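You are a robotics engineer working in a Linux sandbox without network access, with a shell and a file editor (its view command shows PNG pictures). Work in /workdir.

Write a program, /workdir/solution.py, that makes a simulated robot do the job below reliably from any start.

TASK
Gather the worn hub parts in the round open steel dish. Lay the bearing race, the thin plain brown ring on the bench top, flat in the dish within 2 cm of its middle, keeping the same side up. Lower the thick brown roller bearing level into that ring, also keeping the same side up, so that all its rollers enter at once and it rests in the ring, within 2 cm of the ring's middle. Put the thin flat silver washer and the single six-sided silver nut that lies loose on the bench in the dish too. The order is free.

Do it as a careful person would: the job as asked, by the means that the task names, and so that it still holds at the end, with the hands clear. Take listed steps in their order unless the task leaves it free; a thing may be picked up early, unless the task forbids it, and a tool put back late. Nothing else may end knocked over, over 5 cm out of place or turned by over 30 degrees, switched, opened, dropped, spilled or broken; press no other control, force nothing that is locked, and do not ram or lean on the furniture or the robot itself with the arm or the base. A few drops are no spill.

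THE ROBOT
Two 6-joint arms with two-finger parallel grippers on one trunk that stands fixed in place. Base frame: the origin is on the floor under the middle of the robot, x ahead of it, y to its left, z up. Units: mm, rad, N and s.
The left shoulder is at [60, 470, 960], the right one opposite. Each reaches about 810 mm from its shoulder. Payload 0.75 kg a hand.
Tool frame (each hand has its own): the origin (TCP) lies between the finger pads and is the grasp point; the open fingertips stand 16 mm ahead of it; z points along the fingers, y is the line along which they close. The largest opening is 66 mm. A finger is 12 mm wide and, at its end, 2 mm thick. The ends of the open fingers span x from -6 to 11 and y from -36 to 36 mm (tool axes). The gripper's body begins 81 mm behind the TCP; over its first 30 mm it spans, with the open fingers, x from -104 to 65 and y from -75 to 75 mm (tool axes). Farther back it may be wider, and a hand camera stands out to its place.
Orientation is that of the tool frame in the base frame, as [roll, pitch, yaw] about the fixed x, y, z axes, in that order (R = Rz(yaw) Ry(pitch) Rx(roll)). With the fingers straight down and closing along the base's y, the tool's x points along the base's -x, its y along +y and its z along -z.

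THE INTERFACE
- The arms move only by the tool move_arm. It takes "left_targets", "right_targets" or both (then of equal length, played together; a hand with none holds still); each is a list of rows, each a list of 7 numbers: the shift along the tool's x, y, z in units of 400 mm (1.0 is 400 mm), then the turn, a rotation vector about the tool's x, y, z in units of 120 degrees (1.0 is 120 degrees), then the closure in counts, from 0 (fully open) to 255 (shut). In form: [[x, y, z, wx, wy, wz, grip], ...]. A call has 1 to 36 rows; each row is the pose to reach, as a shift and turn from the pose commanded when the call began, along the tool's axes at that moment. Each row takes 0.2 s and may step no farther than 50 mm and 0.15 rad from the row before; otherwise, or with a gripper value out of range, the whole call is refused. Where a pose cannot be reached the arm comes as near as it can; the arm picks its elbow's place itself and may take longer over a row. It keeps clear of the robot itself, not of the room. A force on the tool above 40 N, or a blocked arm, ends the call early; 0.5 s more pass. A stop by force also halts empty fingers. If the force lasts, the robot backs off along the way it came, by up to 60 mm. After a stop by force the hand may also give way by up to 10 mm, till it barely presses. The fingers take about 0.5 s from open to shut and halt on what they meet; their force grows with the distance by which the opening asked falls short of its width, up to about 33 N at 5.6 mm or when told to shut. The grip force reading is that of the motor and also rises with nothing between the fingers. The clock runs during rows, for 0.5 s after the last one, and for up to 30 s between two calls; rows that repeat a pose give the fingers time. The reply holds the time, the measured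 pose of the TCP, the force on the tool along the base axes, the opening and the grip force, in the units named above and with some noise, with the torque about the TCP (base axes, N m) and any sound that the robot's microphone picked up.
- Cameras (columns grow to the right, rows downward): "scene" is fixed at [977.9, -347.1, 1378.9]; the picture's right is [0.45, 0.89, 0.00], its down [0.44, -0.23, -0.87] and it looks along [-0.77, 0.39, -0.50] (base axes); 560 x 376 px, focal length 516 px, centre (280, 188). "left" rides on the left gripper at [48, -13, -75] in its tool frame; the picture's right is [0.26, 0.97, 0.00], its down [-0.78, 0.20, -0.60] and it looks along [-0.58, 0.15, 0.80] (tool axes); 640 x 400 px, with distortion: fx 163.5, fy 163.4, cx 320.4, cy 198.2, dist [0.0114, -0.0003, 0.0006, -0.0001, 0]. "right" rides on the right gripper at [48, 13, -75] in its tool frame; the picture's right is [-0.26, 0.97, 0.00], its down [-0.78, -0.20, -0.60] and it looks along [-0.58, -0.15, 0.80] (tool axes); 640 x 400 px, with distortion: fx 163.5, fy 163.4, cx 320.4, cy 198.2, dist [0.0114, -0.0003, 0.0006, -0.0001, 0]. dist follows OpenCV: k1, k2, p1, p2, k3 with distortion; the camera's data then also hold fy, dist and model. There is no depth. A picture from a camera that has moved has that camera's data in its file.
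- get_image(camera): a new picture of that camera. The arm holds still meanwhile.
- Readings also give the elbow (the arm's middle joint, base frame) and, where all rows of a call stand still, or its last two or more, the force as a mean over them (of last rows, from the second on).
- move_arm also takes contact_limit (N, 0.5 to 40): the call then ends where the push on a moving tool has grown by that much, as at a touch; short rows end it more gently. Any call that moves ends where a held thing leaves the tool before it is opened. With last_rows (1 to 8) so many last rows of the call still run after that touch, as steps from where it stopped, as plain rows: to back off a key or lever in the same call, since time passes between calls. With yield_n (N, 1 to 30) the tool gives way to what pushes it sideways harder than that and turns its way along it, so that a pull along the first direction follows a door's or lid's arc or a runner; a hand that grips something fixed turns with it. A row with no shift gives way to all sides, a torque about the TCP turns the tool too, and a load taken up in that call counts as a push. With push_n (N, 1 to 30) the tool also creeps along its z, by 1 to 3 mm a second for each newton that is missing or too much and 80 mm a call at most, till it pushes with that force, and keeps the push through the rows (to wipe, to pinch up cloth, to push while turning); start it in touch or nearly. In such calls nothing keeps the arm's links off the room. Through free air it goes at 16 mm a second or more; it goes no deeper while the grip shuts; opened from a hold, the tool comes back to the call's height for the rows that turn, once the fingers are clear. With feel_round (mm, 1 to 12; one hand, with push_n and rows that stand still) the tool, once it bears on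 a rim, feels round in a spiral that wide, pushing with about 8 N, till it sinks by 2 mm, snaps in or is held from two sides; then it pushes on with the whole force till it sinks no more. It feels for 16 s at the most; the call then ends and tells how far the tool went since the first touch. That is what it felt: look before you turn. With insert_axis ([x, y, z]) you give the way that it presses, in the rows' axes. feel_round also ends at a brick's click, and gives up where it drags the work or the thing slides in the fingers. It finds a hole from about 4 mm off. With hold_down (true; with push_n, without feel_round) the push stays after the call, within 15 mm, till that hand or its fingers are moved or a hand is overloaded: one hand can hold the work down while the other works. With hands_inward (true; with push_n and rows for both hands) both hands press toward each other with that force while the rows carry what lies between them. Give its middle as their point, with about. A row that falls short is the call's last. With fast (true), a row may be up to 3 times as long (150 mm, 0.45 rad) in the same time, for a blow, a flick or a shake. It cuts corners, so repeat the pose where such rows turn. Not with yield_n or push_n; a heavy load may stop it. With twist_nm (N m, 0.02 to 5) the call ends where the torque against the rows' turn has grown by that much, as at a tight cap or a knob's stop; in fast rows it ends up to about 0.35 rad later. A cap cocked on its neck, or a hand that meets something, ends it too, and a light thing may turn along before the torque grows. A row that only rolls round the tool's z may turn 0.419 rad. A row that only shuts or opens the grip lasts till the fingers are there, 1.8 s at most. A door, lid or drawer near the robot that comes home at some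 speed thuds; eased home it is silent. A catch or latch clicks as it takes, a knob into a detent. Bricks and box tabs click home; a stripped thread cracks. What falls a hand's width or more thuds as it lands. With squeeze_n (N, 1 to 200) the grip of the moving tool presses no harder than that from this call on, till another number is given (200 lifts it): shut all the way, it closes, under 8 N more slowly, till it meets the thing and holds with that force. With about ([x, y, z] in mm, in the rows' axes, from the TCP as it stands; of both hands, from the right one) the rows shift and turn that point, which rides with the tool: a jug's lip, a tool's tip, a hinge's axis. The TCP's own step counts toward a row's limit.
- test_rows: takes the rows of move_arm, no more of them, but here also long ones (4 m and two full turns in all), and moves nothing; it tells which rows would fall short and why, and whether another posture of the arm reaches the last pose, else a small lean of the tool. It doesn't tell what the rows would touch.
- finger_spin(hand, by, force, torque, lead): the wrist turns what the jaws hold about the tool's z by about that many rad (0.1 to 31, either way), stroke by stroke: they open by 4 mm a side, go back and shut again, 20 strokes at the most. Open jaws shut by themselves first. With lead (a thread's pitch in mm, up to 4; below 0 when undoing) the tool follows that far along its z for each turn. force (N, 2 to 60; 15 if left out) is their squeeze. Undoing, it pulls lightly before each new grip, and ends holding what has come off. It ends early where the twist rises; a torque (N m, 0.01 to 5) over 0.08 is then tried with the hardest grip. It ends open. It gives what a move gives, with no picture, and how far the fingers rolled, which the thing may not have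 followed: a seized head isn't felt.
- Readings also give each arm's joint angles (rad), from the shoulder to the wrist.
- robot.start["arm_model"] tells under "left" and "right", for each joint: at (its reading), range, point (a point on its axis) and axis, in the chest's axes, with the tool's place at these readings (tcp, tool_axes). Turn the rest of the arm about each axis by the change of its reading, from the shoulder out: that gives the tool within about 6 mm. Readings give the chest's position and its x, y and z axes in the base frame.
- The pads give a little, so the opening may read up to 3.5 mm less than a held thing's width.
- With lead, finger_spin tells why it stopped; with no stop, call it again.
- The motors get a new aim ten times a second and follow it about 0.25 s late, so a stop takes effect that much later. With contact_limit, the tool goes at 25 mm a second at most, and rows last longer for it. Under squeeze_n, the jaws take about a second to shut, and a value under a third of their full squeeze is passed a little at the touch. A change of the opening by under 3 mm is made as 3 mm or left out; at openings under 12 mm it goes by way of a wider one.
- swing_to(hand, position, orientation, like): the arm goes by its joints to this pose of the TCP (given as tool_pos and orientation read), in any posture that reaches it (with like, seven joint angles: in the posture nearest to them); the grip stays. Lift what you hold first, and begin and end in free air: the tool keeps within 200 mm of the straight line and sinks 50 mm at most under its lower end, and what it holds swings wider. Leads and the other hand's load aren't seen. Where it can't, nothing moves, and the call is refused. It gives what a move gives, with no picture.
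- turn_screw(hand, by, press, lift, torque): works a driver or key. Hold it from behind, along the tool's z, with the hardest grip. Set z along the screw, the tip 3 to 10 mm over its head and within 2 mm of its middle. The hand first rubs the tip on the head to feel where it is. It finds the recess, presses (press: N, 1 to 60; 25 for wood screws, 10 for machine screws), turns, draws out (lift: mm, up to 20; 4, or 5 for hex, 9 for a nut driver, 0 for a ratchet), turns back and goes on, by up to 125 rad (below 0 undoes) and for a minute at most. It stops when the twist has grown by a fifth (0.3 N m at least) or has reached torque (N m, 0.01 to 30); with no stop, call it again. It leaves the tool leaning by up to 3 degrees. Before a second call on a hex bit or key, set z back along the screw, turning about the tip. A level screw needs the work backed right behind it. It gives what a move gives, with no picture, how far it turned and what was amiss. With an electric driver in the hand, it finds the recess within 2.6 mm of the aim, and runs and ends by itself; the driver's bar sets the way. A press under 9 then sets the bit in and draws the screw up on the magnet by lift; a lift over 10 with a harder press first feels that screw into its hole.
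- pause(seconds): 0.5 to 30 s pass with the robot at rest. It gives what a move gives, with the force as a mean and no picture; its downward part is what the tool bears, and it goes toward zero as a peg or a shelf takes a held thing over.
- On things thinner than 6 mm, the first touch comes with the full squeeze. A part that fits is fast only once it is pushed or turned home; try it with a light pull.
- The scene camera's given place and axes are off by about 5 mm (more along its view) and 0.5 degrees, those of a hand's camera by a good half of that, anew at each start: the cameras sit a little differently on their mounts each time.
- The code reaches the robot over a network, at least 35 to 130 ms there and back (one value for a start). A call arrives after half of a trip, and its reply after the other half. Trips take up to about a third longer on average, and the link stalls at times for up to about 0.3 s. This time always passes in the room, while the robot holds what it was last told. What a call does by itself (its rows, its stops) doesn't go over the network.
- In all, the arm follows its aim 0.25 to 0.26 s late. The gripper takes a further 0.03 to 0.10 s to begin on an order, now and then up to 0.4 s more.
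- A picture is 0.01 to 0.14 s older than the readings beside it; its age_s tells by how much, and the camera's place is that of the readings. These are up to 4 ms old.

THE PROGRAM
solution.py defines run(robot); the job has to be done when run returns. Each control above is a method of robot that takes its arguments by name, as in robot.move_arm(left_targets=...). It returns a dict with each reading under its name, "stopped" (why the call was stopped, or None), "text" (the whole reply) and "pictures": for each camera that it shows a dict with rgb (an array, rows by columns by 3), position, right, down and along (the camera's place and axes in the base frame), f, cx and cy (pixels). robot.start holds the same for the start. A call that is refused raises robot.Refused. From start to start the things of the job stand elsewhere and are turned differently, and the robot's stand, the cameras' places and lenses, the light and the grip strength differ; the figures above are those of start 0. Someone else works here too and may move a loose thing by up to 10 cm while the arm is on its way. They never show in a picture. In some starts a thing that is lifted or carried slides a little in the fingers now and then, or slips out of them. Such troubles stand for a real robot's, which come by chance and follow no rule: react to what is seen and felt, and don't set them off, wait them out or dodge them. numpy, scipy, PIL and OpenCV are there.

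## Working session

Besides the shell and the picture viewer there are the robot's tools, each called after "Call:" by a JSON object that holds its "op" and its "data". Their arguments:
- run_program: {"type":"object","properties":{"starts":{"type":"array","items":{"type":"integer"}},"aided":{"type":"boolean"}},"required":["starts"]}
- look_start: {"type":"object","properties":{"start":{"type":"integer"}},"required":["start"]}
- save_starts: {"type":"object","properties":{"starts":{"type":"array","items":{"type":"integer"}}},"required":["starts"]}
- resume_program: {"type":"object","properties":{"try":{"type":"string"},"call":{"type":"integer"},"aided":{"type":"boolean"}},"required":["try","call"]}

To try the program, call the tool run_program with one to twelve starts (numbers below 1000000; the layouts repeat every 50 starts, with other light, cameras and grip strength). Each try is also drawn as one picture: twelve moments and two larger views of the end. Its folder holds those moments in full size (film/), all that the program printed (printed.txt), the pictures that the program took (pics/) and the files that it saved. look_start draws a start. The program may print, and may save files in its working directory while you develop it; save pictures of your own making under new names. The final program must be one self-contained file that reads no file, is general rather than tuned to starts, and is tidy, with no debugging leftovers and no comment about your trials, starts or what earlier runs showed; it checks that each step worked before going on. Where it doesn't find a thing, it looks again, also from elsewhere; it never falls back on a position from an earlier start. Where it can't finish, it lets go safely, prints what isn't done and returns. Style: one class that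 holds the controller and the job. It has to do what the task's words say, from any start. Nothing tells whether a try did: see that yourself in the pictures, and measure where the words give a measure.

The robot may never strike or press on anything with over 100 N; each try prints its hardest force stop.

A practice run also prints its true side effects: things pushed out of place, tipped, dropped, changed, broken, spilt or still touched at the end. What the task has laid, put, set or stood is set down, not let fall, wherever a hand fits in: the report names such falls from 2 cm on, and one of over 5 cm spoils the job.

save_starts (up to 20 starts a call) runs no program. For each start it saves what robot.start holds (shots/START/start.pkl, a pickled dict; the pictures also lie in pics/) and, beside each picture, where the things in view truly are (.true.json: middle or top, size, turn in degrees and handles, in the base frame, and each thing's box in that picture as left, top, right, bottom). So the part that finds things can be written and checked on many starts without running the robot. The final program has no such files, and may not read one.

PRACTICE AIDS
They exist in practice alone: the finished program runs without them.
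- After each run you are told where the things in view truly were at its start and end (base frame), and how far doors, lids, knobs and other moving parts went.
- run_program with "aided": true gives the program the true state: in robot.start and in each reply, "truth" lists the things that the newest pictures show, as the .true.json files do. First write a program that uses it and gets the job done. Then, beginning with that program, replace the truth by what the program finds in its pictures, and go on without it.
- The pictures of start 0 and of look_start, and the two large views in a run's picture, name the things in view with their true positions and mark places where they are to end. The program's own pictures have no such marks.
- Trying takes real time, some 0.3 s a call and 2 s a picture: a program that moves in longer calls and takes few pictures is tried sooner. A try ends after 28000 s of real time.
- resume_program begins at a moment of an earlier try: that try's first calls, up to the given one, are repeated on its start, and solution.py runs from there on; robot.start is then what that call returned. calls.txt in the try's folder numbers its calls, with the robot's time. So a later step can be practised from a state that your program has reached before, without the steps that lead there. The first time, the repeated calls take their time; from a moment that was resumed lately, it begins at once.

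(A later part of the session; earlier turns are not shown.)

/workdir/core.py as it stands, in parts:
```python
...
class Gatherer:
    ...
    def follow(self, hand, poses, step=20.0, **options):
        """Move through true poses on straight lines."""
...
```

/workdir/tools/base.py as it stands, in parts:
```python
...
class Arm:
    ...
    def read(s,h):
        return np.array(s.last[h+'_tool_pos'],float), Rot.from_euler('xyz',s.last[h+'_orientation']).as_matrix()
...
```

Call:
{"op": "run_program", "data": {"starts": [50,0,27,66,75,54,61,62], "aided": true}}

```text
start 50: the program ran to its end; ended at 45 s after 25 calls; force stops 0; side effects: spindle washer is still touched; picture: runs/019_start50/film.png
truly, at the start (base frame, mm): worn bearing race middle [333.0, 105.0, 907.0], turned -114.0 degrees; dish top [530.0, -3.0, 914.0], turned 25.0 degrees; used outer wheel bearing middle [338.0, -158.0, 908.0], turned -13.0 degrees; flat washer middle [385.0, 13.0, 901.0], turned 57.0 degrees; parts dish middle [530.0, -3.0, 921.0], turned 25.0 degrees; large hex nut middle [370.0, -100.0, 905.0], turned -90.0 degrees; hand ratchet middle [550.0, 318.0, 910.0], turned -90.0 degrees; grease brush middle [399.0, 463.0, 904.0], turned -89.0 degrees
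truly, at the end (base frame, mm): worn bearing race middle [333.0, 105.0, 907.0], turned -114.0 degrees; dish top [530.0, -3.0, 914.0], turned 25.0 degrees; used outer wheel bearing middle [338.0, -158.0, 908.0], turned -13.0 degrees; flat washer middle [388.0, 12.0, 902.0], turned 58.0 degrees; parts dish middle [530.0, -3.0, 921.0], turned 25.0 degrees; large hex nut middle [370.0, -100.0, 905.0], turned -90.0 degrees; hand ratchet reverse lever middle [546.0, 381.0, 919.0], turned to -30.0 degrees (shut -30.0, open 30.0); hand ratchet drive square middle [550.0, 410.0, 921.0], turned to -0.0 degrees (shut 0.0, open 360.0); hand ratchet middle [550.0, 318.0, 910.0], turned -90.0 degrees; red shop rag middle [430.0, 629.0, 903.0], its own corners [[311.0, 744.0, 901.0], [316.0, 517.0, 901.0], [549.0, 518.0, 901.0], [550.0, 744.0, 901.0]], 97% lying open; battery pack middle [680.0, 199.0, 921.0], turned 97.0 degrees; cordless ratchet reverse lever middle [676.0, 419.0, 929.0], turned to -30.0 degrees (shut -30.0, open 30.0); cordless ratchet drive square middle [680.0, 450.0, 931.0], turned to 0.0 degrees (shut 0.0, open 360.0); cordless ratchet trigger middle [680.0, 290.0, 946.0], slid to -0.0 (shut 0.0, open 4.0); cordless ratchet middle [680.0, 339.0, 921.0], turned 100.0 degrees; hub dust cap middle [610.0, 630.0, 920.0], turned -90.0 degrees
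truly, parts that move: hand ratchet reverse lever turns from -30 (shut) to 30 (open) degrees: -30 at the start, -30 to -30 on the way, -30 at the end; hand ratchet drive square turns from 0 (shut) to 360 (open) degrees: -0 at the start, -0 to -0 on the way, -0 at the end; cordless ratchet trigger slides from 0 (shut) to 4 (open) mm: -0 at the start, -0 to -0 on the way, -0 at the end; cordless ratchet reverse lever turns from -30 (shut) to 30 (open) degrees: -30 at the start, -30 to -30 on the way, -30 at the end; cordless ratchet drive square turns from 0 (shut) to 360 (open) degrees: 0 at the start, 0 to 0 on the way, 0 at the end
Traceback (most recent call last):
  File "solution.py", line 1265, in run
    g.run()
    ~~~~~^^
  File "solution.py", line 1189, in run
    self.gather()
    ~~~~~~~~~~~^^
  File "solution.py", line 1183, in gather
    self.move("bearing" if aside else name, aside)
    ~~~~~~~~~^^^^^^^^^^^^^^^^^^^^^^^^^^^^^^^^^^^^^
  File "solution.py", line 1137, in move
    placed = self.put(name, put)
  File "solution.py", line 1096, in put
    self.carry(hand, stance)
    ~~~~~~~~~~^^^^^^^^^^^^^^
  File "solution.py", line 1057, in carry
    if self.follow(hand, [(low, R)] * (share > 0.1) + [between], step=15.0):
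                         ~~~~~~~~~~~^~~~~~~~~~~~~~~
TypeError: can't multiply sequence by non-int of type 'numpy.bool'

start 0: the program ran to its end; ended at 44 s after 23 calls; force stops 0; side effects: spindle washer is still touched; picture: runs/019_start0/film.png
truly, at the start (base frame, mm): worn bearing race middle [333.0, 105.0, 907.0], turned -114.0 degrees; dish top [530.0, -3.0, 914.0], turned 25.0 degrees; used outer wheel bearing middle [338.0, -158.0, 908.0], turned -13.0 degrees; flat washer middle [385.0, 13.0, 901.0], turned 57.0 degrees; parts dish middle [530.0, -3.0, 921.0], turned 25.0 degrees; large hex nut middle [370.0, -100.0, 905.0], turned -90.0 degrees; hand ratchet middle [550.0, 318.0, 910.0], turned -90.0 degrees; hand ratchet reverse lever middle [546.0, 381.0, 919.0], turned to -30.0 degrees (shut -30.0, open 30.0); grease brush middle [398.0, 463.0, 904.0], turned -89.0 degrees
truly, at the end (base frame, mm): worn bearing race middle [333.0, 105.0, 907.0], turned -114.0 degrees; dish top [530.0, -3.0, 914.0], turned 25.0 degrees; used outer wheel bearing middle [338.0, -158.0, 908.0], turned -13.0 degrees; flat washer middle [384.0, 16.0, 902.0], turned 57.0 degrees; parts dish middle [530.0, -3.0, 921.0], turned 25.0 degrees; large hex nut middle [370.0, -100.0, 905.0], turned -90.0 degrees; grease brush middle [398.0, 463.0, 904.0], turned -89.0 degrees; hand ratchet reverse lever middle [546.0, 381.0, 919.0], turned to -30.0 degrees (shut -30.0, open 30.0); hand ratchet drive square middle [550.0, 410.0, 921.0], turned to -0.0 degrees (shut 0.0, open 360.0); hand ratchet middle [550.0, 318.0, 910.0], turned -90.0 degrees; red shop rag middle [430.0, 629.0, 903.0], its own corners [[311.0, 744.0, 901.0], [316.0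, 517.0, 901.0], [549.0, 518.0, 901.0], [550.0, 744.0, 901.0]], 97% lying open; battery pack middle [680.0, 199.0, 921.0], turned 97.0 degrees; cordless ratchet reverse lever middle [676.0, 419.0, 929.0], turned to -30.0 degrees (shut -30.0, open 30.0); cordless ratchet drive square middle [680.0, 450.0, 931.0], turned to 0.0 degrees (shut 0.0, open 360.0); cordless ratchet trigger middle [680.0, 290.0, 946.0], slid to -0.0 (shut 0.0, open 4.0); cordless ratchet middle [680.0, 339.0, 921.0], turned 100.0 degrees
truly, parts that move: hand ratchet reverse lever turns from -30 (shut) to 30 (open) degrees: -30 at the start, -30 to -30 on the way, -30 at the end; universal joint head turns from -28 (shut) to 28 (open) degrees: 13 at the start, 13 to 13 on the way, 13 at the end; hand ratchet drive square turns from 0 (shut) to 360 (open) degrees: -0 at the start, -0 to -0 on the way, -0 at the end; cordless ratchet trigger slides from 0 (shut) to 4 (open) mm: -0 at the start, -0 to -0 on the way, -0 at the end; cordless ratchet reverse lever turns from -30 (shut) to 30 (open) degrees: -30 at the start, -30 to -30 on the way, -30 at the end; cordless ratchet drive square turns from 0 (shut) to 360 (open) degrees: 0 at the start, 0 to 0 on the way, 0 at the end
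Traceback (most recent call last):
  File "solution.py", line 1265, in run
    g.run()
    ~~~~~^^
  File "solution.py", line 1189, in run
    self.gather()
    ~~~~~~~~~~~^^
  File "solution.py", line 1183, in gather
    self.move("bearing" if aside else name, aside)
    ~~~~~~~~~^^^^^^^^^^^^^^^^^^^^^^^^^^^^^^^^^^^^^
  File "solution.py", line 1137, in move
    placed = self.put(name, put)
  File "solution.py", line 1096, in put
    self.carry(hand, stance)
    ~~~~~~~~~~^^^^^^^^^^^^^^
  File "solution.py", line 1057, in carry
    if self.follow(hand, [(low, R)] * (share > 0.1) + [between], step=15.0):
                         ~~~~~~~~~~~^~~~~~~~~~~~~~~
TypeError: can't multiply sequence by non-int of type 'numpy.bool'

start 27: the program ran to its end; ended at 44 s after 24 calls; force stops 0; side effects: spindle washer is still touched; picture: runs/019_start27/film.png
truly, at the start (base frame, mm): worn bearing race middle [355.0, 104.0, 907.0], turned -7.0 degrees; dish top [436.0, -40.0, 914.0], turned -161.0 degrees; used outer wheel bearing middle [285.0, -244.0, 908.0], turned 87.0 degrees; flat washer middle [281.0, -39.0, 901.0], turned 84.0 degrees; parts dish middle [436.0, -40.0, 921.0], turned -161.0 degrees; large hex nut middle [320.0, -100.0, 905.0], turned -90.0 degrees; hand ratchet middle [500.0, 318.0, 910.0], turned -90.0 degrees; short socket middle [591.0, -396.0, 918.0], turned -103.0 degrees; battery pack middle [630.0, 199.0, 921.0], turned 97.0 degrees; short socket middle [583.0, -424.0, 918.0], turned -105.0 degrees; deep socket middle [658.0, -321.0, 935.0], turned 95.0 degrees; deep socket middle [664.0, -300.0, 935.0], turned 15.0 degrees; deep socket middle [669.0, -280.0, 935.0], turned 45.0 degrees; deep socket middle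 [652.0, -342.0, 935.0], turned 25.0 degrees; deep socket middle [644.0, -364.0, 935.0], turned 65.0 degrees; short socket middle [575.0, -450.0, 918.0], turned -109.0 degrees
truly, at the end (base frame, mm): worn bearing race middle [355.0, 104.0, 907.0], turned -7.0 degrees; dish top [436.0, -40.0, 914.0], turned -161.0 degrees; used outer wheel bearing middle [285.0, -244.0, 908.0], turned 87.0 degrees; flat washer middle [284.0, -38.0, 901.0], turned 78.0 degrees; parts dish middle [436.0, -40.0, 921.0], turned -161.0 degrees; large hex nut middle [320.0, -100.0, 905.0], turned -90.0 degrees; grease brush middle [348.0, 463.0, 904.0], turned -89.0 degrees; hand ratchet reverse lever middle [496.0, 381.0, 919.0], turned to -30.0 degrees (shut -30.0, open 30.0); hand ratchet drive square middle [500.0, 410.0, 921.0], turned to -0.0 degrees (shut 0.0, open 360.0); hand ratchet middle [500.0, 318.0, 910.0], turned -90.0 degrees; red shop rag middle [380.0, 629.0, 903.0], its own corners [[261.0, 744.0, 901.0], [266.0, 517.0, 901.0], [499.0, 518.0, 901.0], [500.0, 744.0, 901.0]], 97% lying open; cordless ratchet reverse lever middle [626.0, 419.0, 929.0], turned to -30.0 degrees (shut -30.0, open 30.0); cordless ratchet drive square middle [630.0, 450.0, 931.0], turned to 0.0 degrees (shut 0.0, open 360.0); cordless ratchet trigger middle [630.0, 290.0, 946.0], slid to -0.0 (shut 0.0, open 4.0); cordless ratchet middle [630.0, 339.0, 921.0], turned 100.0 degrees; hub dust cap middle [560.0, 630.0, 920.0], turned -90.0 degrees
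truly, parts that move: universal joint head turns from -28 (shut) to 28 (open) degrees: 13 at the start, 13 to 13 on the way, 13 at the end; hand ratchet drive square turns from 0 (shut) to 360 (open) degrees: -0 at the start, -0 to -0 on the way, -0 at the end; cordless ratchet trigger slides from 0 (shut) to 4 (open) mm: -0 at the start, -0 to -0 on the way, -0 at the end; hand ratchet reverse lever turns from -30 (shut) to 30 (open) degrees: -30 at the start, -30 to -30 on the way, -30 at the end; cordless ratchet reverse lever turns from -30 (shut) to 30 (open) degrees: -30 at the start, -30 to -30 on the way, -30 at the end; cordless ratchet drive square turns from 0 (shut) to 360 (open) degrees: 0 at the start, 0 to 0 on the way, 0 at the end
Traceback (most recent call last):
  File "solution.py", line 1265, in run
    g.run()
    ~~~~~^^
  File "solution.py", line 1189, in run
    self.gather()
    ~~~~~~~~~~~^^
  File "solution.py", line 1183, in gather
    self.move("bearing" if aside else name, aside)
    ~~~~~~~~~^^^^^^^^^^^^^^^^^^^^^^^^^^^^^^^^^^^^^
  File "solution.py", line 1137, in move
    placed = self.put(name, put)
  File "solution.py", line 1096, in put
    self.carry(hand, stance)
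    ~~~~~~~~~~^^^^^^^^^^^^^^
  File "solution.py", line 1057, in carry
    if self.follow(hand, [(low, R)] * (share > 0.1) + [between], step=15.0):
                         ~~~~~~~~~~~^~~~~~~~~~~~~~~
TypeError: can't multiply sequence by non-int of type 'numpy.bool'

start 66: the program ran to its end; ended at 48 s after 23 calls; force stops 0; side effects: spindle washer is still touched; picture: runs/019_start66/film.png
truly, at the start (base frame, mm): worn bearing race middle [484.0, 259.0, 907.0], turned 130.0 degrees; dish top [524.0, 51.0, 914.0], turned -95.0 degrees; used outer wheel bearing middle [461.0, -169.0, 908.0], turned 45.0 degrees; flat washer middle [400.0, 174.0, 901.0], turned -171.0 degrees; parts dish middle [524.0, 51.0, 921.0], turned -95.0 degrees; large hex nut middle [420.0, 50.0, 905.0], turned -90.0 degrees; grease brush middle [448.0, 613.0, 904.0], turned -89.0 degrees; red shop rag middle [480.0, 779.0, 903.0], its own corners [[361.0, 894.0, 901.0], [366.0, 667.0, 901.0], [599.0, 668.0, 901.0], [600.0, 894.0, 901.0]], 97% lying open; hand ratchet drive square middle [600.0, 560.0, 921.0], turned to -0.0 degrees (shut 0.0, open 360.0)
truly, at the end (base frame, mm): worn bearing race middle [484.0, 259.0, 907.0], turned 130.0 degrees; dish top [524.0, 51.0, 914.0], turned -95.0 degrees; used outer wheel bearing middle [461.0, -169.0, 908.0], turned 45.0 degrees; flat washer middle [400.0, 172.0, 901.0], turned -173.0 degrees; parts dish middle [524.0, 51.0, 921.0], turned -95.0 degrees; large hex nut middle [420.0, 50.0, 905.0], turned -90.0 degrees; hand ratchet middle [600.0, 468.0, 910.0], turned -90.0 degrees; battery pack middle [730.0, 349.0, 921.0], turned 97.0 degrees; short socket middle [643.0, -406.0, 917.0], turned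 -111.0 degrees; short socket middle [649.0, -386.0, 917.0], turned -131.0 degrees; short socket middle [654.0, -366.0, 917.0], turned -107.0 degrees; short socket middle [660.0, -345.0, 917.0], turned -139.0 degrees; short socket middle [668.0, -324.0, 918.0], turned -35.0 degrees; short socket middle [675.0, -300.0, 918.0], turned -109.0 degrees; short socket middle [683.0, -274.0, 918.0], turned -105.0 degrees; cordless ratchet trigger middle [730.0, 440.0, 946.0], slid to -0.0 (shut 0.0, open 4.0)
truly, parts that move: hand ratchet drive square turns from 0 (shut) to 360 (open) degrees: -0 at the start, -0 to -0 on the way, -0 at the end; cordless ratchet trigger slides from 0 (shut) to 4 (open) mm: -0 at the start, -0 to -0 on the way, -0 at the end; hand ratchet reverse lever turns from -30 (shut) to 30 (open) degrees: -30 at the start, -30 to -30 on the way, -30 at the end
Traceback (most recent call last):
  File "solution.py", line 1265, in run
    g.run()
    ~~~~~^^
  File "solution.py", line 1189, in run
    self.gather()
    ~~~~~~~~~~~^^
  File "solution.py", line 1183, in gather
    self.move("bearing" if aside else name, aside)
    ~~~~~~~~~^^^^^^^^^^^^^^^^^^^^^^^^^^^^^^^^^^^^^
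  File "solution.py", line 1137, in move
    placed = self.put(name, put)
  File "solution.py", line 1096, in put
    self.carry(hand, stance)
    ~~~~~~~~~~^^^^^^^^^^^^^^
  File "solution.py", line 1057, in carry
    if self.follow(hand, [(low, R)] * (share > 0.1) + [between], step=15.0):
                         ~~~~~~~~~~~^~~~~~~~~~~~~~~
TypeError: can't multiply sequence by non-int of type 'numpy.bool'

start 75: the program ran to its end; ended at 49 s after 24 calls; force stops 0; side effects: spindle washer is still touched; picture: runs/019_start75/film.png
truly, at the start (base frame, mm): worn bearing race middle [473.0, 149.0, 907.0], turned 102.0 degrees; dish top [560.0, 20.0, 914.0], turned -90.0 degrees; used outer wheel bearing middle [517.0, -272.0, 908.0], turned -85.0 degrees; flat washer middle [379.0, 146.0, 901.0], turned 171.0 degrees; parts dish middle [560.0, 20.0, 921.0], turned -90.0 degrees; large hex nut middle [420.0, -50.0, 905.0], turned -90.0 degrees; red shop rag middle [480.0, 679.0, 903.0], its own corners [[361.0, 794.0, 901.0], [366.0, 567.0, 901.0], [599.0, 568.0, 901.0], [600.0, 794.0, 901.0]], 97% lying open; grease brush middle [448.0, 513.0, 904.0], turned -89.0 degrees; hand ratchet drive square middle [600.0, 460.0, 921.0], turned to -0.0 degrees (shut 0.0, open 360.0)
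truly, at the end (base frame, mm): worn bearing race middle [473.0, 149.0, 907.0], turned 102.0 degrees; used outer wheel bearing middle [517.0, -272.0, 908.0], turned -85.0 degrees; flat washer middle [377.0, 143.0, 902.0], turned 172.0 degrees; parts dish middle [560.0, 20.0, 921.0], turned -90.0 degrees; large hex nut middle [420.0, -50.0, 905.0], turned -90.0 degrees; hand ratchet middle [600.0, 368.0, 910.0], turned -90.0 degrees; hand ratchet reverse lever middle [596.0, 431.0, 919.0], turned to -30.0 degrees (shut -30.0, open 30.0); battery pack middle [730.0, 249.0, 921.0], turned 97.0 degrees; grease brush middle [448.0, 513.0, 904.0], turned -89.0 degrees; hand ratchet drive square middle [600.0, 460.0, 921.0], turned to -0.0 degrees (shut 0.0, open 360.0); short socket middle [654.0, -466.0, 917.0], turned -107.0 degrees; short socket middle [649.0, -486.0, 917.0], turned -131.0 degrees; short socket middle [643.0, -506.0, 917.0], turned -111.0 degrees; short socket middle [660.0, -445.0, 917.0], turned -139.0 degrees; short socket middle [668.0, -424.0, 918.0], turned -35.0 degrees; short socket middle [675.0, -400.0, 918.0], turned -109.0 degrees
truly, parts that move: hand ratchet drive square turns from 0 (shut) to 360 (open) degrees: -0 at the start, -0 to -0 on the way, -0 at the end; hand ratchet reverse lever turns from -30 (shut) to 30 (open) degrees: -30 at the start, -30 to -30 on the way, -30 at the end; cordless ratchet trigger slides from 0 (shut) to 4 (open) mm: -0 at the start, -0 to -0 on the way, -0 at the end
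Traceback (most recent call last):
  File "solution.py", line 1265, in run
    g.run()
    ~~~~~^^
  File "solution.py", line 1189, in run
    self.gather()
    ~~~~~~~~~~~^^
  File "solution.py", line 1183, in gather
    self.move("bearing" if aside else name, aside)
    ~~~~~~~~~^^^^^^^^^^^^^^^^^^^^^^^^^^^^^^^^^^^^^
  File "solution.py", line 1137, in move
    placed = self.put(name, put)
  File "solution.py", line 1096, in put
    self.carry(hand, stance)
    ~~~~~~~~~~^^^^^^^^^^^^^^
  File "solution.py", line 1057, in carry
    if self.follow(hand, [(low, R)] * (share > 0.1) + [between], step=15.0):
                         ~~~~~~~~~~~^~~~~~~~~~~~~~~
TypeError: can't multiply sequence by non-int of type 'numpy.bool'

start 54: the program ran to its end; ended at 45 s after 24 calls; force stops 0; side effects: spindle washer is still touched; picture: runs/019_start54/film.png
truly, at the start (base frame, mm): worn bearing race middle [500.0, 160.0, 907.0], turned -90.0 degrees; dish top [583.0, 12.0, 914.0], turned 116.0 degrees; used outer wheel bearing middle [532.0, -249.0, 908.0], turned -83.0 degrees; flat washer middle [386.0, 111.0, 901.0], turned -29.0 degrees; parts dish middle [583.0, 12.0, 921.0], turned 116.0 degrees; large hex nut middle [420.0, -50.0, 905.0], turned -90.0 degrees
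truly, at the end (base frame, mm): worn bearing race middle [500.0, 160.0, 907.0], turned -90.0 degrees; dish top [583.0, 12.0, 914.0], turned 116.0 degrees; used outer wheel bearing middle [532.0, -249.0, 908.0], turned -83.0 degrees; flat washer middle [386.0, 109.0, 902.0], turned -31.0 degrees; parts dish middle [583.0, 12.0, 921.0], turned 116.0 degrees; large hex nut middle [420.0, -50.0, 905.0], turned -90.0 degrees; hand ratchet middle [600.0, 368.0, 910.0], turned -90.0 degrees; short socket middle [649.0, -486.0, 917.0], turned -131.0 degrees; short socket middle [654.0, -466.0, 917.0], turned -107.0 degrees; short socket middle [643.0, -506.0, 917.0], turned -111.0 degrees; short socket middle [660.0, -445.0, 917.0], turned -139.0 degrees; short socket middle [668.0, -424.0, 918.0], turned -35.0 degrees; short socket middle [674.0, -400.0, 918.0], turned -109.0 degrees; short socket middle [683.0, -374.0, 918.0], turned -105.0 degrees; short socket middle [691.0, -346.0, 918.0], turned -103.0 degrees; cordless ratchet trigger middle [730.0, 340.0, 946.0], slid to -0.0 (shut 0.0, open 4.0)
truly, parts that move: cordless ratchet trigger slides from 0 (shut) to 4 (open) mm: -0 at the start, -0 to -0 on the way, -0 at the end; hand ratchet reverse lever turns from -30 (shut) to 30 (open) degrees: -30 at the start, -30 to -30 on the way, -30 at the end; hand ratchet drive square turns from 0 (shut) to 360 (open) degrees: -0 at the start, -0 to -0 on the way, -0 at the end
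Traceback (most recent call last):
  File "solution.py", line 1265, in run
    g.run()
    ~~~~~^^
  File "solution.py", line 1189, in run
    self.gather()
    ~~~~~~~~~~~^^
  File "solution.py", line 1183, in gather
    self.move("bearing" if aside else name, aside)
    ~~~~~~~~~^^^^^^^^^^^^^^^^^^^^^^^^^^^^^^^^^^^^^
  File "solution.py", line 1137, in move
    placed = self.put(name, put)
  File "solution.py", line 1096, in put
    self.carry(hand, stance)
    ~~~~~~~~~~^^^^^^^^^^^^^^
  File "solution.py", line 1057, in carry
    if self.follow(hand, [(low, R)] * (share > 0.1) + [between], step=15.0):
                         ~~~~~~~~~~~^~~~~~~~~~~~~~~
TypeError: can't multiply sequence by non-int of type 'numpy.bool'

start 61: the program ran to its end; ended at 44 s after 23 calls; force stops 0; side effects: spindle washer is still touched; picture: runs/019_start61/film.png
truly, at the start (base frame, mm): worn bearing race middle [312.0, 107.0, 907.0], turned -37.0 degrees; dish top [479.0, 66.0, 914.0], turned -80.0 degrees; used outer wheel bearing middle [392.0, -286.0, 908.0], turned -149.0 degrees; flat washer middle [356.0, -11.0, 901.0], turned 46.0 degrees; parts dish middle [479.0, 66.0, 921.0], turned -80.0 degrees; large hex nut middle [320.0, -100.0, 905.0], turned -90.0 degrees; hand ratchet middle [500.0, 318.0, 910.0], turned -90.0 degrees; short socket middle [591.0, -396.0, 918.0], turned -103.0 degrees; battery pack middle [630.0, 199.0, 921.0], turned 97.0 degrees; short socket middle [583.0, -424.0, 918.0], turned -105.0 degrees; deep socket middle [658.0, -321.0, 935.0], turned 95.0 degrees; deep socket middle [664.0, -300.0, 935.0], turned 15.0 degrees; deep socket middle [669.0, -280.0, 935.0], turned 45.0 degrees; deep socket middle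 [652.0, -342.0, 935.0], turned 25.0 degrees; deep socket middle [644.0, -364.0, 935.0], turned 65.0 degrees; grease brush middle [348.0, 463.0, 904.0], turned -89.0 degrees
truly, at the end (base frame, mm): worn bearing race middle [312.0, 107.0, 907.0], turned -37.0 degrees; dish top [479.0, 66.0, 914.0], turned -80.0 degrees; used outer wheel bearing middle [392.0, -286.0, 908.0], turned -149.0 degrees; flat washer middle [356.0, -11.0, 901.0], turned 46.0 degrees; parts dish middle [479.0, 66.0, 921.0], turned -80.0 degrees; large hex nut middle [320.0, -100.0, 905.0], turned -90.0 degrees; short socket middle [568.0, -474.0, 918.0], turned -35.0 degrees; short socket middle [560.0, -495.0, 917.0], turned -139.0 degrees; short socket middle [575.0, -450.0, 918.0], turned -109.0 degrees; short socket middle [554.0, -516.0, 917.0], turned -107.0 degrees; short socket middle [583.0, -424.0, 918.0], turned -105.0 degrees; short socket middle [549.0, -536.0, 917.0], turned -131.0 degrees; short socket middle [591.0, -396.0, 918.0], turned -103.0 degrees; short socket middle [543.0, -556.0, 917.0], turned -111.0 degrees; socket tray middle [604.0, -418.0, 919.0], turned -105.0 degrees; battery pack middle [630.0, 199.0, 921.0], turned 97.0 degrees
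truly, parts that move: universal joint head turns from -28 (shut) to 28 (open) degrees: 13 at the start, 13 to 13 on the way, 13 at the end; hand ratchet drive square turns from 0 (shut) to 360 (open) degrees: -0 at the start, -0 to -0 on the way, -0 at the end; cordless ratchet trigger slides from 0 (shut) to 4 (open) mm: -0 at the start, -0 to -0 on the way, -0 at the end; hand ratchet reverse lever turns from -30 (shut) to 30 (open) degrees: -30 at the start, -30 to -30 on the way, -30 at the end
Traceback (most recent call last):
  File "solution.py", line 1265, in run
    g.run()
    ~~~~~^^
  File "solution.py", line 1189, in run
    self.gather()
    ~~~~~~~~~~~^^
  File "solution.py", line 1183, in gather
    self.move("bearing" if aside else name, aside)
    ~~~~~~~~~^^^^^^^^^^^^^^^^^^^^^^^^^^^^^^^^^^^^^
  File "solution.py", line 1137, in move
    placed = self.put(name, put)
  File "solution.py", line 1096, in put
    self.carry(hand, stance)
    ~~~~~~~~~~^^^^^^^^^^^^^^
  File "solution.py", line 1057, in carry
    if self.follow(hand, [(low, R)] * (share > 0.1) + [between], step=15.0):
                         ~~~~~~~~~~~^~~~~~~~~~~~~~~
TypeError: can't multiply sequence by non-int of type 'numpy.bool'

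start 62: the program ran to its end; ended at 44 s after 23 calls; force stops 0; side effects: spindle washer is still touched; picture: runs/019_start62/film.png
truly, at the start (base frame, mm): worn bearing race middle [342.0, 2.0, 907.0], turned -123.0 degrees; dish top [506.0, -90.0, 914.0], turned 14.0 degrees; used outer wheel bearing middle [421.0, -364.0, 908.0], turned 60.0 degrees; flat washer middle [340.0, -82.0, 901.0], turned -84.0 degrees; parts dish middle [506.0, -90.0, 921.0], turned 14.0 degrees; large hex nut middle [370.0, -150.0, 905.0], turned -90.0 degrees; hand ratchet middle [550.0, 268.0, 910.0], turned -90.0 degrees; grease brush middle [398.0, 413.0, 904.0], turned -89.0 degrees; battery pack middle [680.0, 149.0, 921.0], turned 97.0 degrees
truly, at the end (base frame, mm): worn bearing race middle [342.0, 2.0, 907.0], turned -123.0 degrees; dish top [506.0, -90.0, 914.0], turned 14.0 degrees; used outer wheel bearing middle [421.0, -364.0, 908.0], turned 60.0 degrees; flat washer middle [340.0, -80.0, 901.0], turned -83.0 degrees; parts dish middle [506.0, -90.0, 921.0], turned 14.0 degrees; large hex nut middle [370.0, -150.0, 905.0], turned -90.0 degrees; red shop rag middle [430.0, 579.0, 903.0], its own corners [[311.0, 694.0, 901.0], [316.0, 467.0, 901.0], [549.0, 468.0, 901.0], [550.0, 694.0, 901.0]], 97% lying open; hand ratchet drive square middle [550.0, 360.0, 921.0], turned to -0.0 degrees (shut 0.0, open 360.0); hand ratchet reverse lever middle [546.0, 331.0, 919.0], turned to -30.0 degrees (shut -30.0, open 30.0); hand ratchet middle [550.0, 268.0, 910.0], turned -90.0 degrees; hub dust cap middle [610.0, 580.0, 920.0], turned -90.0 degrees; cordless ratchet reverse lever middle [676.0, 369.0, 929.0], turned to -30.0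 degrees (shut -30.0, open 30.0); cordless ratchet drive square middle [680.0, 400.0, 931.0], turned to 0.0 degrees (shut 0.0, open 360.0); battery pack middle [680.0, 149.0, 921.0], turned 97.0 degrees; cordless ratchet middle [680.0, 289.0, 921.0], turned 100.0 degrees; cordless ratchet trigger middle [680.0, 240.0, 946.0], slid to -0.0 (shut 0.0, open 4.0)
truly, parts that move: hand ratchet reverse lever turns from -30 (shut) to 30 (open) degrees: -30 at the start, -30 to -30 on the way, -30 at the end; hand ratchet drive square turns from 0 (shut) to 360 (open) degrees: -0 at the start, -0 to -0 on the way, -0 at the end; cordless ratchet trigger slides from 0 (shut) to 4 (open) mm: -0 at the start, -0 to -0 on the way, -0 at the end; cordless ratchet reverse lever turns from -30 (shut) to 30 (open) degrees: -30 at the start, -30 to -30 on the way, -30 at the end; cordless ratchet drive square turns from 0 (shut) to 360 (open) degrees: 0 at the start, 0 to 0 on the way, 0 at the end
Traceback (most recent call last):
  File "solution.py", line 1265, in run
    g.run()
    ~~~~~^^
  File "solution.py", line 1189, in run
    self.gather()
    ~~~~~~~~~~~^^
  File "solution.py", line 1183, in gather
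    self.move("bearing" if aside else name, aside)
    ~~~~~~~~~^^^^^^^^^^^^^^^^^^^^^^^^^^^^^^^^^^^^^
  File "solution.py", line 1137, in move
    placed = self.put(name, put)
  File "solution.py", line 1096, in put
    self.carry(hand, stance)
    ~~~~~~~~~~^^^^^^^^^^^^^^
  File "solution.py", line 1057, in carry
    if self.follow(hand, [(low, R)] * (share > 0.1) + [between], step=15.0):
                         ~~~~~~~~~~~^~~~~~~~~~~~~~~
TypeError: can't multiply sequence by non-int of type 'numpy.bool'
```

```bash
cd /workdir && python3 - <<'E'
s=open('core.py').read()
s=s.replace("self.follow(hand, [(low, R)] * (share > 0.1) + [between], step=15.0)","self.follow(hand, [(low, R), between] if share > 0.1 else [between], step=15.0)")
open('core.py','w').write(s)
E
cat core.py devlog.py > solution.py; rm -rf runs/019_*/pics
```

```text
(no output)
```

Call:
{"op": "run_program", "data": {"starts": [50], "aided": true}}

```text
start 50: the program ran to its end; ended at 204 s after 123 calls; force stops 0; side effects: none; picture: runs/020_start50/film.png
truly, at the start (base frame, mm): worn bearing race middle [333.0, 105.0, 907.0], turned -114.0 degrees; dish top [530.0, -3.0, 914.0], turned 25.0 degrees; used outer wheel bearing middle [338.0, -158.0, 908.0], turned -13.0 degrees; flat washer middle [385.0, 13.0, 901.0], turned 57.0 degrees; parts dish middle [530.0, -3.0, 921.0], turned 25.0 degrees; large hex nut middle [370.0, -100.0, 905.0], turned -90.0 degrees; hand ratchet middle [550.0, 318.0, 910.0], turned -90.0 degrees; grease brush middle [399.0, 463.0, 904.0], turned -89.0 degrees
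truly, at the end (base frame, mm): worn bearing race middle [525.0, -8.0, 921.0], turned -85.0 degrees; dish top [530.0, -4.0, 914.0], turned 26.0 degrees; used outer wheel bearing middle [525.0, -8.0, 926.0], turned 12.0 degrees; flat washer middle [576.0, -15.0, 915.0], turned 84.0 degrees; parts dish middle [530.0, -4.0, 921.0], turned 26.0 degrees; large hex nut middle [557.0, -46.0, 919.0], turned -68.0 degrees; hand ratchet middle [550.0, 318.0, 910.0], turned -90.0 degrees; short socket middle [610.0, -495.0, 917.0], turned -139.0 degrees; short socket middle [618.0, -474.0, 918.0], turned -35.0 degrees; short socket middle [604.0, -516.0, 917.0], turned -107.0 degrees; short socket middle [624.0, -450.0, 918.0], turned -109.0 degrees; short socket middle [633.0, -424.0, 918.0], turned -105.0 degrees; short socket middle [641.0, -396.0, 918.0], turned -103.0 degrees; socket tray middle [654.0, -418.0, 919.0], turned -105.0 degrees; deep socket middle [668.0, -442.0, 935.0], turned -85.0 degrees; cordless ratchet reverse lever middle [676.0, 419.0, 929.0], turned to -30.0 degrees (shut -30.0, open 30.0)
truly, parts that move: hand ratchet reverse lever turns from -30 (shut) to 30 (open) degrees: -30 at the start, -30 to -30 on the way, -30 at the end; hand ratchet drive square turns from 0 (shut) to 360 (open) degrees: -0 at the start, -0 to -0 on the way, -0 at the end; cordless ratchet trigger slides from 0 (shut) to 4 (open) mm: -0 at the start, -0 to -0 on the way, -0 at the end; cordless ratchet reverse lever turns from -30 (shut) to 30 (open) degrees: -30 at the start, -30 to -30 on the way, -30 at the end
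All parts are in the dish.
```

Call:
{"op": "run_program", "data": {"starts": [0,27,66,75,54,61,62], "aided": true}}

```text
start 0: the program ran to its end; ended at 231 s after 154 calls; force stops 0; side effects: none; picture: runs/021_start0/film.png
truly, at the start (base frame, mm): worn bearing race middle [333.0, 105.0, 907.0], turned -114.0 degrees; dish top [530.0, -3.0, 914.0], turned 25.0 degrees; used outer wheel bearing middle [338.0, -158.0, 908.0], turned -13.0 degrees; flat washer middle [385.0, 13.0, 901.0], turned 57.0 degrees; parts dish middle [530.0, -3.0, 921.0], turned 25.0 degrees; large hex nut middle [370.0, -100.0, 905.0], turned -90.0 degrees; hand ratchet middle [550.0, 318.0, 910.0], turned -90.0 degrees; hand ratchet reverse lever middle [546.0, 381.0, 919.0], turned to -30.0 degrees (shut -30.0, open 30.0); grease brush middle [398.0, 463.0, 904.0], turned -89.0 degrees
truly, at the end (base frame, mm): worn bearing race middle [584.0, 69.0, 921.0], turned -131.0 degrees; dish top [580.0, 63.0, 914.0], turned 24.0 degrees; used outer wheel bearing middle [584.0, 69.0, 926.0], turned 16.0 degrees; flat washer middle [622.0, 38.0, 915.0], turned 36.0 degrees; parts dish middle [580.0, 63.0, 921.0], turned 24.0 degrees; large hex nut middle [573.0, 22.0, 919.0], turned -61.0 degrees; grease brush middle [398.0, 463.0, 904.0], turned -89.0 degrees; hand ratchet reverse lever middle [546.0, 381.0, 919.0], turned to -30.0 degrees (shut -30.0, open 30.0); hand ratchet middle [550.0, 318.0, 910.0], turned -90.0 degrees; red shop rag middle [430.0, 629.0, 903.0], its own corners [[311.0, 744.0, 901.0], [316.0, 517.0, 901.0], [549.0, 518.0, 901.0], [550.0, 744.0, 901.0]], 97% lying open; short socket middle [610.0, -495.0, 917.0], turned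 -139.0 degrees; short socket middle [618.0, -474.0, 918.0], turned -35.0 degrees; short socket middle [604.0, -516.0, 917.0], turned -107.0 degrees; short socket middle [625.0, -450.0, 918.0], turned -109.0 degrees; short socket middle [599.0, -536.0, 917.0], turned -131.0 degrees; short socket middle [633.0, -424.0, 918.0], turned -105.0 degrees
truly, parts that move: hand ratchet reverse lever turns from -30 (shut) to 30 (open) degrees: -30 at the start, -30 to -30 on the way, -30 at the end; universal joint head turns from -28 (shut) to 28 (open) degrees: 13 at the start, 13 to 13 on the way, 13 at the end; hand ratchet drive square turns from 0 (shut) to 360 (open) degrees: -0 at the start, -0 to -0 on the way, -0 at the end; cordless ratchet trigger slides from 0 (shut) to 4 (open) mm: -0 at the start, -0 to -0 on the way, -0 at the end; cordless ratchet reverse lever turns from -30 (shut) to 30 (open) degrees: -30 at the start, -30 to -30 on the way, -30 at the end; cordless ratchet drive square turns from 0 (shut) to 360 (open) degrees: 0 at the start, 0 to 0 on the way, 0 at the end
All parts are in the dish.

start 27: the program ran to its end; ended at 160 s after 104 calls; force stops 0; side effects: none; picture: runs/021_start27/film.png
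truly, at the start (base frame, mm): worn bearing race middle [355.0, 104.0, 907.0], turned -7.0 degrees; dish top [436.0, -40.0, 914.0], turned -161.0 degrees; used outer wheel bearing middle [285.0, -244.0, 908.0], turned 87.0 degrees; flat washer middle [281.0, -39.0, 901.0], turned 84.0 degrees; parts dish middle [436.0, -40.0, 921.0], turned -161.0 degrees; large hex nut middle [320.0, -100.0, 905.0], turned -90.0 degrees; hand ratchet middle [500.0, 318.0, 910.0], turned -90.0 degrees; short socket middle [591.0, -396.0, 918.0], turned -103.0 degrees; battery pack middle [630.0, 199.0, 921.0], turned 97.0 degrees; short socket middle [583.0, -424.0, 918.0], turned -105.0 degrees; deep socket middle [658.0, -321.0, 935.0], turned 95.0 degrees; deep socket middle [664.0, -300.0, 935.0], turned 15.0 degrees; deep socket middle [669.0, -280.0, 935.0], turned 45.0 degrees; deep socket middle [652.0, -342.0, 935.0], turned 25.0 degrees; deep socket middle [644.0, -364.0, 935.0], turned 65.0 degrees; short socket middle [575.0, -450.0, 918.0], turned -109.0 degrees
truly, at the end (base frame, mm): worn bearing race middle [447.0, -30.0, 921.0], turned -23.0 degrees; dish top [436.0, -40.0, 914.0], turned -161.0 degrees; used outer wheel bearing middle [447.0, -30.0, 926.0], turned 90.0 degrees; flat washer middle [398.0, -61.0, 915.0], turned 46.0 degrees; parts dish middle [436.0, -40.0, 921.0], turned -161.0 degrees; large hex nut middle [437.0, -82.0, 919.0], turned -58.0 degrees; grease brush middle [348.0, 463.0, 904.0], turned -89.0 degrees; hand ratchet reverse lever middle [496.0, 381.0, 919.0], turned to -30.0 degrees (shut -30.0, open 30.0); hand ratchet drive square middle [500.0, 410.0, 921.0], turned to -0.0 degrees (shut 0.0, open 360.0); hand ratchet middle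 [500.0, 318.0, 910.0], turned -90.0 degrees; red shop rag middle [380.0, 629.0, 903.0], its own corners [[261.0, 744.0, 901.0], [266.0, 517.0, 901.0], [499.0, 518.0, 901.0], [500.0, 744.0, 901.0]], 97% lying open; short socket middle [568.0, -474.0, 918.0], turned -35.0 degrees; short socket middle [575.0, -450.0, 918.0], turned -109.0 degrees; short socket middle [560.0, -495.0, 917.0], turned -139.0 degrees; short socket middle [554.0, -516.0, 917.0], turned -107.0 degrees; short socket middle [583.0, -424.0, 918.0], turned -105.0 degrees
truly, parts that move: universal joint head turns from -28 (shut) to 28 (open) degrees: 13 at the start, 13 to 13 on the way, 13 at the end; hand ratchet drive square turns from 0 (shut) to 360 (open) degrees: -0 at the start, -0 to -0 on the way, -0 at the end; cordless ratchet trigger slides from 0 (shut) to 4 (open) mm: -0 at the start, -0 to -0 on the way, -0 at the end; hand ratchet reverse lever turns from -30 (shut) to 30 (open) degrees: -30 at the start, -30 to -30 on the way, -30 at the end; cordless ratchet reverse lever turns from -30 (shut) to 30 (open) degrees: -30 at the start, -30 to -30 on the way, -30 at the end; cordless ratchet drive square turns from 0 (shut) to 360 (open) degrees: 0 at the start, 0 to 0 on the way, 0 at the end
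All parts are in the dish.

start 66: the program ran to its end; ended at 211 s after 119 calls; force stops 0; side effects: none; picture: runs/021_start66/film.png
truly, at the start (base frame, mm): worn bearing race middle [484.0, 259.0, 907.0], turned 130.0 degrees; dish top [524.0, 51.0, 914.0], turned -95.0 degrees; used outer wheel bearing middle [461.0, -169.0, 908.0], turned 45.0 degrees; flat washer middle [400.0, 174.0, 901.0], turned -171.0 degrees; parts dish middle [524.0, 51.0, 921.0], turned -95.0 degrees; large hex nut middle [420.0, 50.0, 905.0], turned -90.0 degrees; grease brush middle [448.0, 613.0, 904.0], turned -89.0 degrees; red shop rag middle [480.0, 779.0, 903.0], its own corners [[361.0, 894.0, 901.0], [366.0, 667.0, 901.0], [599.0, 668.0, 901.0], [600.0, 894.0, 901.0]], 97% lying open; hand ratchet drive square middle [600.0, 560.0, 921.0], turned to -0.0 degrees (shut 0.0, open 360.0)
truly, at the end (base frame, mm): worn bearing race middle [525.0, 46.0, 921.0], turned 140.0 degrees; dish top [525.0, 52.0, 914.0], turned -93.0 degrees; used outer wheel bearing middle [525.0, 46.0, 926.0], turned 91.0 degrees; flat washer middle [495.0, 87.0, 915.0], turned 166.0 degrees; parts dish middle [525.0, 52.0, 921.0], turned -93.0 degrees; large hex nut middle [572.0, 39.0, 919.0], turned -100.0 degrees; grease brush middle [448.0, 613.0, 904.0], turned -89.0 degrees; hand ratchet middle [600.0, 468.0, 910.0], turned -90.0 degrees; short socket middle [643.0, -406.0, 917.0], turned -111.0 degrees; hand ratchet drive square middle [600.0, 560.0, 921.0], turned to -0.0 degrees (shut 0.0, open 360.0); short socket middle [649.0, -386.0, 917.0], turned -131.0 degrees; short socket middle [654.0, -366.0, 917.0], turned -107.0 degrees; short socket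 middle [660.0, -345.0, 917.0], turned -139.0 degrees; short socket middle [668.0, -324.0, 918.0], turned -35.0 degrees; short socket middle [675.0, -300.0, 918.0], turned -109.0 degrees; short socket middle [683.0, -274.0, 918.0], turned -105.0 degrees
truly, parts that move: hand ratchet drive square turns from 0 (shut) to 360 (open) degrees: -0 at the start, -0 to -0 on the way, -0 at the end; cordless ratchet trigger slides from 0 (shut) to 4 (open) mm: -0 at the start, -0 to -0 on the way, -0 at the end; hand ratchet reverse lever turns from -30 (shut) to 30 (open) degrees: -30 at the start, -30 to -30 on the way, -30 at the end; universal joint head turns from -28 (shut) to 28 (open) degrees: 13 at the start, 13 to 13 on the way, 13 at the end; cordless ratchet reverse lever turns from -30 (shut) to 30 (open) degrees: -30 at the start, -30 to -30 on the way, -30 at the end
All parts are in the dish.

start 75: the program ran to its end; ended at 180 s after 108 calls; force stops 0; side effects: none; picture: runs/021_start75/film.png
truly, at the start (base frame, mm): worn bearing race middle [473.0, 149.0, 907.0], turned 102.0 degrees; dish top [560.0, 20.0, 914.0], turned -90.0 degrees; used outer wheel bearing middle [517.0, -272.0, 908.0], turned -85.0 degrees; flat washer middle [379.0, 146.0, 901.0], turned 171.0 degrees; parts dish middle [560.0, 20.0, 921.0], turned -90.0 degrees; large hex nut middle [420.0, -50.0, 905.0], turned -90.0 degrees; red shop rag middle [480.0, 679.0, 903.0], its own corners [[361.0, 794.0, 901.0], [366.0, 567.0, 901.0], [599.0, 568.0, 901.0], [600.0, 794.0, 901.0]], 97% lying open; grease brush middle [448.0, 513.0, 904.0], turned -89.0 degrees; hand ratchet drive square middle [600.0, 460.0, 921.0], turned to -0.0 degrees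 (shut 0.0, open 360.0)
truly, at the end (base frame, mm): worn bearing race middle [554.0, 23.0, 921.0], turned 139.0 degrees; dish top [560.0, 20.0, 914.0], turned -90.0 degrees; used outer wheel bearing middle [554.0, 23.0, 926.0], turned -18.0 degrees; flat washer middle [601.0, -5.0, 915.0], turned -176.0 degrees; parts dish middle [560.0, 20.0, 921.0], turned -90.0 degrees; large hex nut middle [599.0, 40.0, 919.0], turned -78.0 degrees; grease brush middle [448.0, 513.0, 904.0], turned -89.0 degrees; hand ratchet reverse lever middle [596.0, 431.0, 919.0], turned to -30.0 degrees (shut -30.0, open 30.0); hand ratchet drive square middle [600.0, 460.0, 921.0], turned to -0.0 degrees (shut 0.0, open 360.0); hand ratchet middle [600.0, 368.0, 910.0], turned -90.0 degrees; red shop rag middle [480.0, 679.0, 903.0], its own corners [[361.0, 794.0, 901.0], [366.0, 567.0, 901.0], [599.0, 568.0, 901.0], [600.0, 794.0, 901.0]], 97% lying open; short socket middle [649.0, -486.0, 917.0], turned -131.0 degrees; short socket middle [654.0, -466.0, 917.0], turned -107.0 degrees; short socket middle [643.0, -506.0, 917.0], turned -111.0 degrees; short socket middle [660.0, -445.0, 917.0], turned -139.0 degrees; short socket middle [668.0, -424.0, 918.0], turned -35.0 degrees
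truly, parts that move: hand ratchet drive square turns from 0 (shut) to 360 (open) degrees: -0 at the start, -0 to -0 on the way, -0 at the end; hand ratchet reverse lever turns from -30 (shut) to 30 (open) degrees: -30 at the start, -30 to -30 on the way, -30 at the end; cordless ratchet trigger slides from 0 (shut) to 4 (open) mm: -0 at the start, -0 to -0 on the way, -0 at the end; universal joint head turns from -28 (shut) to 28 (open) degrees: 13 at the start, 13 to 13 on the way, 13 at the end
All parts are in the dish.

start 54: the program ran to its end; ended at 181 s after 119 calls; force stops 0; side effects: none; picture: runs/021_start54/film.png
truly, at the start (base frame, mm): worn bearing race middle [500.0, 160.0, 907.0], turned -90.0 degrees; dish top [583.0, 12.0, 914.0], turned 116.0 degrees; used outer wheel bearing middle [532.0, -249.0, 908.0], turned -83.0 degrees; flat washer middle [386.0, 111.0, 901.0], turned -29.0 degrees; parts dish middle [583.0, 12.0, 921.0], turned 116.0 degrees; large hex nut middle [420.0, -50.0, 905.0], turned -90.0 degrees
truly, at the end (base frame, mm): worn bearing race middle [574.0, 7.0, 921.0], turned -56.0 degrees; dish top [580.0, 15.0, 914.0], turned 112.0 degrees; used outer wheel bearing middle [575.0, 7.0, 927.0], turned -25.0 degrees; flat washer middle [550.0, 52.0, 915.0], turned -34.0 degrees; parts dish middle [580.0, 15.0, 921.0], turned 112.0 degrees; large hex nut middle [619.0, -9.0, 919.0], turned -38.0 degrees; hand ratchet middle [600.0, 368.0, 910.0], turned -90.0 degrees; short socket middle [654.0, -466.0, 917.0], turned -107.0 degrees; short socket middle [649.0, -486.0, 917.0], turned -131.0 degrees; short socket middle [643.0, -506.0, 917.0], turned -111.0 degrees; short socket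 middle [660.0, -445.0, 917.0], turned -139.0 degrees; short socket middle [668.0, -424.0, 918.0], turned -35.0 degrees; short socket middle [674.0, -400.0, 918.0], turned -109.0 degrees; short socket middle [683.0, -374.0, 918.0], turned -105.0 degrees; short socket middle [691.0, -346.0, 918.0], turned -103.0 degrees; deep socket middle [719.0, -392.0, 935.0], turned -85.0 degrees
truly, parts that move: cordless ratchet trigger slides from 0 (shut) to 4 (open) mm: -0 at the start, -0 to -0 on the way, -0 at the end; hand ratchet reverse lever turns from -30 (shut) to 30 (open) degrees: -30 at the start, -30 to -30 on the way, -30 at the end; hand ratchet drive square turns from 0 (shut) to 360 (open) degrees: -0 at the start, -0 to -0 on the way, -0 at the end; universal joint head turns from -28 (shut) to 28 (open) degrees: 13 at the start, 13 to 13 on the way, 13 at the end
All parts are in the dish.

start 61: the program ran to its end; ended at 202 s after 122 calls; force stops 0; side effects: none; picture: runs/021_start61/film.png
truly, at the start (base frame, mm): worn bearing race middle [312.0, 107.0, 907.0], turned -37.0 degrees; dish top [479.0, 66.0, 914.0], turned -80.0 degrees; used outer wheel bearing middle [392.0, -286.0, 908.0], turned -149.0 degrees; flat washer middle [356.0, -11.0, 901.0], turned 46.0 degrees; parts dish middle [479.0, 66.0, 921.0], turned -80.0 degrees; large hex nut middle [320.0, -100.0, 905.0], turned -90.0 degrees; hand ratchet middle [500.0, 318.0, 910.0], turned -90.0 degrees; short socket middle [591.0, -396.0, 918.0], turned -103.0 degrees; battery pack middle [630.0, 199.0, 921.0], turned 97.0 degrees; short socket middle [583.0, -424.0, 918.0], turned -105.0 degrees; deep socket middle [658.0, -321.0, 935.0], turned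 95.0 degrees; deep socket middle [664.0, -300.0, 935.0], turned 15.0 degrees; deep socket middle [669.0, -280.0, 935.0], turned 45.0 degrees; deep socket middle [652.0, -342.0, 935.0], turned 25.0 degrees; deep socket middle [644.0, -364.0, 935.0], turned 65.0 degrees; grease brush middle [348.0, 463.0, 904.0], turned -89.0 degrees
truly, at the end (base frame, mm): worn bearing race middle [482.0, 57.0, 921.0], turned -33.0 degrees; dish top [479.0, 66.0, 914.0], turned -80.0 degrees; used outer wheel bearing middle [481.0, 57.0, 926.0], turned -73.0 degrees; flat washer middle [448.0, 98.0, 915.0], turned 63.0 degrees; parts dish middle [479.0, 66.0, 921.0], turned -80.0 degrees; large hex nut middle [528.0, 67.0, 919.0], turned -25.0 degrees; grease brush middle [348.0, 463.0, 904.0], turned -89.0 degrees; hand ratchet drive square middle [500.0, 410.0, 921.0], turned to -0.0 degrees (shut 0.0, open 360.0); hand ratchet middle [500.0, 318.0, 910.0], turned -90.0 degrees; red shop rag middle [380.0, 629.0, 903.0], its own corners [[261.0, 744.0, 901.0], [266.0, 517.0, 901.0], [499.0, 518.0, 901.0], [500.0, 744.0, 901.0]], 97% lying open; short socket middle [568.0, -474.0, 918.0], turned -35.0 degrees; short socket middle [560.0, -495.0, 917.0], turned -139.0 degrees; short socket middle [575.0, -450.0, 918.0], turned -109.0 degrees; short socket middle [583.0, -424.0, 918.0], turned -105.0 degrees; short socket middle [591.0, -396.0, 918.0], turned -103.0 degrees; socket tray middle [604.0, -418.0, 919.0], turned -105.0 degrees
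truly, parts that move: universal joint head turns from -28 (shut) to 28 (open) degrees: 13 at the start, 13 to 13 on the way, 13 at the end; hand ratchet drive square turns from 0 (shut) to 360 (open) degrees: -0 at the start, -0 to -0 on the way, -0 at the end; cordless ratchet trigger slides from 0 (shut) to 4 (open) mm: -0 at the start, -0 to -0 on the way, -0 at the end; hand ratchet reverse lever turns from -30 (shut) to 30 (open) degrees: -30 at the start, -30 to -30 on the way, -30 at the end; cordless ratchet reverse lever turns from -30 (shut) to 30 (open) degrees: -30 at the start, -30 to -30 on the way, -30 at the end; cordless ratchet drive square turns from 0 (shut) to 360 (open) degrees: 0 at the start, 0 to 0 on the way, 0 at the end
All parts are in the dish.

start 62: the program ran to its end; ended at 165 s after 102 calls; force stops 0; side effects: none; picture: runs/021_start62/film.png
truly, at the start (base frame, mm): worn bearing race middle [342.0, 2.0, 907.0], turned -123.0 degrees; dish top [506.0, -90.0, 914.0], turned 14.0 degrees; used outer wheel bearing middle [421.0, -364.0, 908.0], turned 60.0 degrees; flat washer middle [340.0, -82.0, 901.0], turned -84.0 degrees; parts dish middle [506.0, -90.0, 921.0], turned 14.0 degrees; large hex nut middle [370.0, -150.0, 905.0], turned -90.0 degrees; hand ratchet middle [550.0, 268.0, 910.0], turned -90.0 degrees; grease brush middle [398.0, 413.0, 904.0], turned -89.0 degrees; battery pack middle [680.0, 149.0, 921.0], turned 97.0 degrees
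truly, at the end (base frame, mm): worn bearing race middle [509.0, -80.0, 921.0], turned -144.0 degrees; dish top [506.0, -90.0, 914.0], turned 14.0 degrees; used outer wheel bearing middle [509.0, -80.0, 926.0], turned 84.0 degrees; flat washer middle [483.0, -129.0, 915.0], turned -78.0 degrees; parts dish middle [506.0, -90.0, 921.0], turned 14.0 degrees; large hex nut middle [461.0, -89.0, 919.0], turned -117.0 degrees; red shop rag middle [430.0, 579.0, 903.0], its own corners [[311.0, 694.0, 901.0], [316.0, 467.0, 901.0], [549.0, 468.0, 901.0], [550.0, 694.0, 901.0]], 97% lying open; hand ratchet drive square middle [550.0, 360.0, 921.0], turned to -0.0 degrees (shut 0.0, open 360.0); hand ratchet reverse lever middle [546.0, 331.0, 919.0], turned to -30.0 degrees (shut -30.0, open 30.0); hand ratchet middle [550.0, 268.0, 910.0], turned -90.0 degrees; short socket middle [625.0, -500.0, 918.0], turned -109.0 degrees; short socket middle [633.0, -474.0, 918.0], turned -105.0 degrees; short socket middle [618.0, -524.0, 918.0], turned -35.0 degrees; short socket middle [641.0, -446.0, 918.0], turned -103.0 degrees; hub dust cap middle [610.0, 580.0, 920.0], turned -90.0 degrees; socket tray middle [654.0, -468.0, 919.0], turned -105.0 degrees
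truly, parts that move: hand ratchet reverse lever turns from -30 (shut) to 30 (open) degrees: -30 at the start, -30 to -30 on the way, -30 at the end; hand ratchet drive square turns from 0 (shut) to 360 (open) degrees: -0 at the start, -0 to -0 on the way, -0 at the end; cordless ratchet trigger slides from 0 (shut) to 4 (open) mm: -0 at the start, -0 to -0 on the way, -0 at the end; cordless ratchet reverse lever turns from -30 (shut) to 30 (open) degrees: -30 at the start, -30 to -30 on the way, -30 at the end; cordless ratchet drive square turns from 0 (shut) to 360 (open) degrees: 0 at the start, 0 to 0 on the way, 0 at the end
All parts are in the dish.
```

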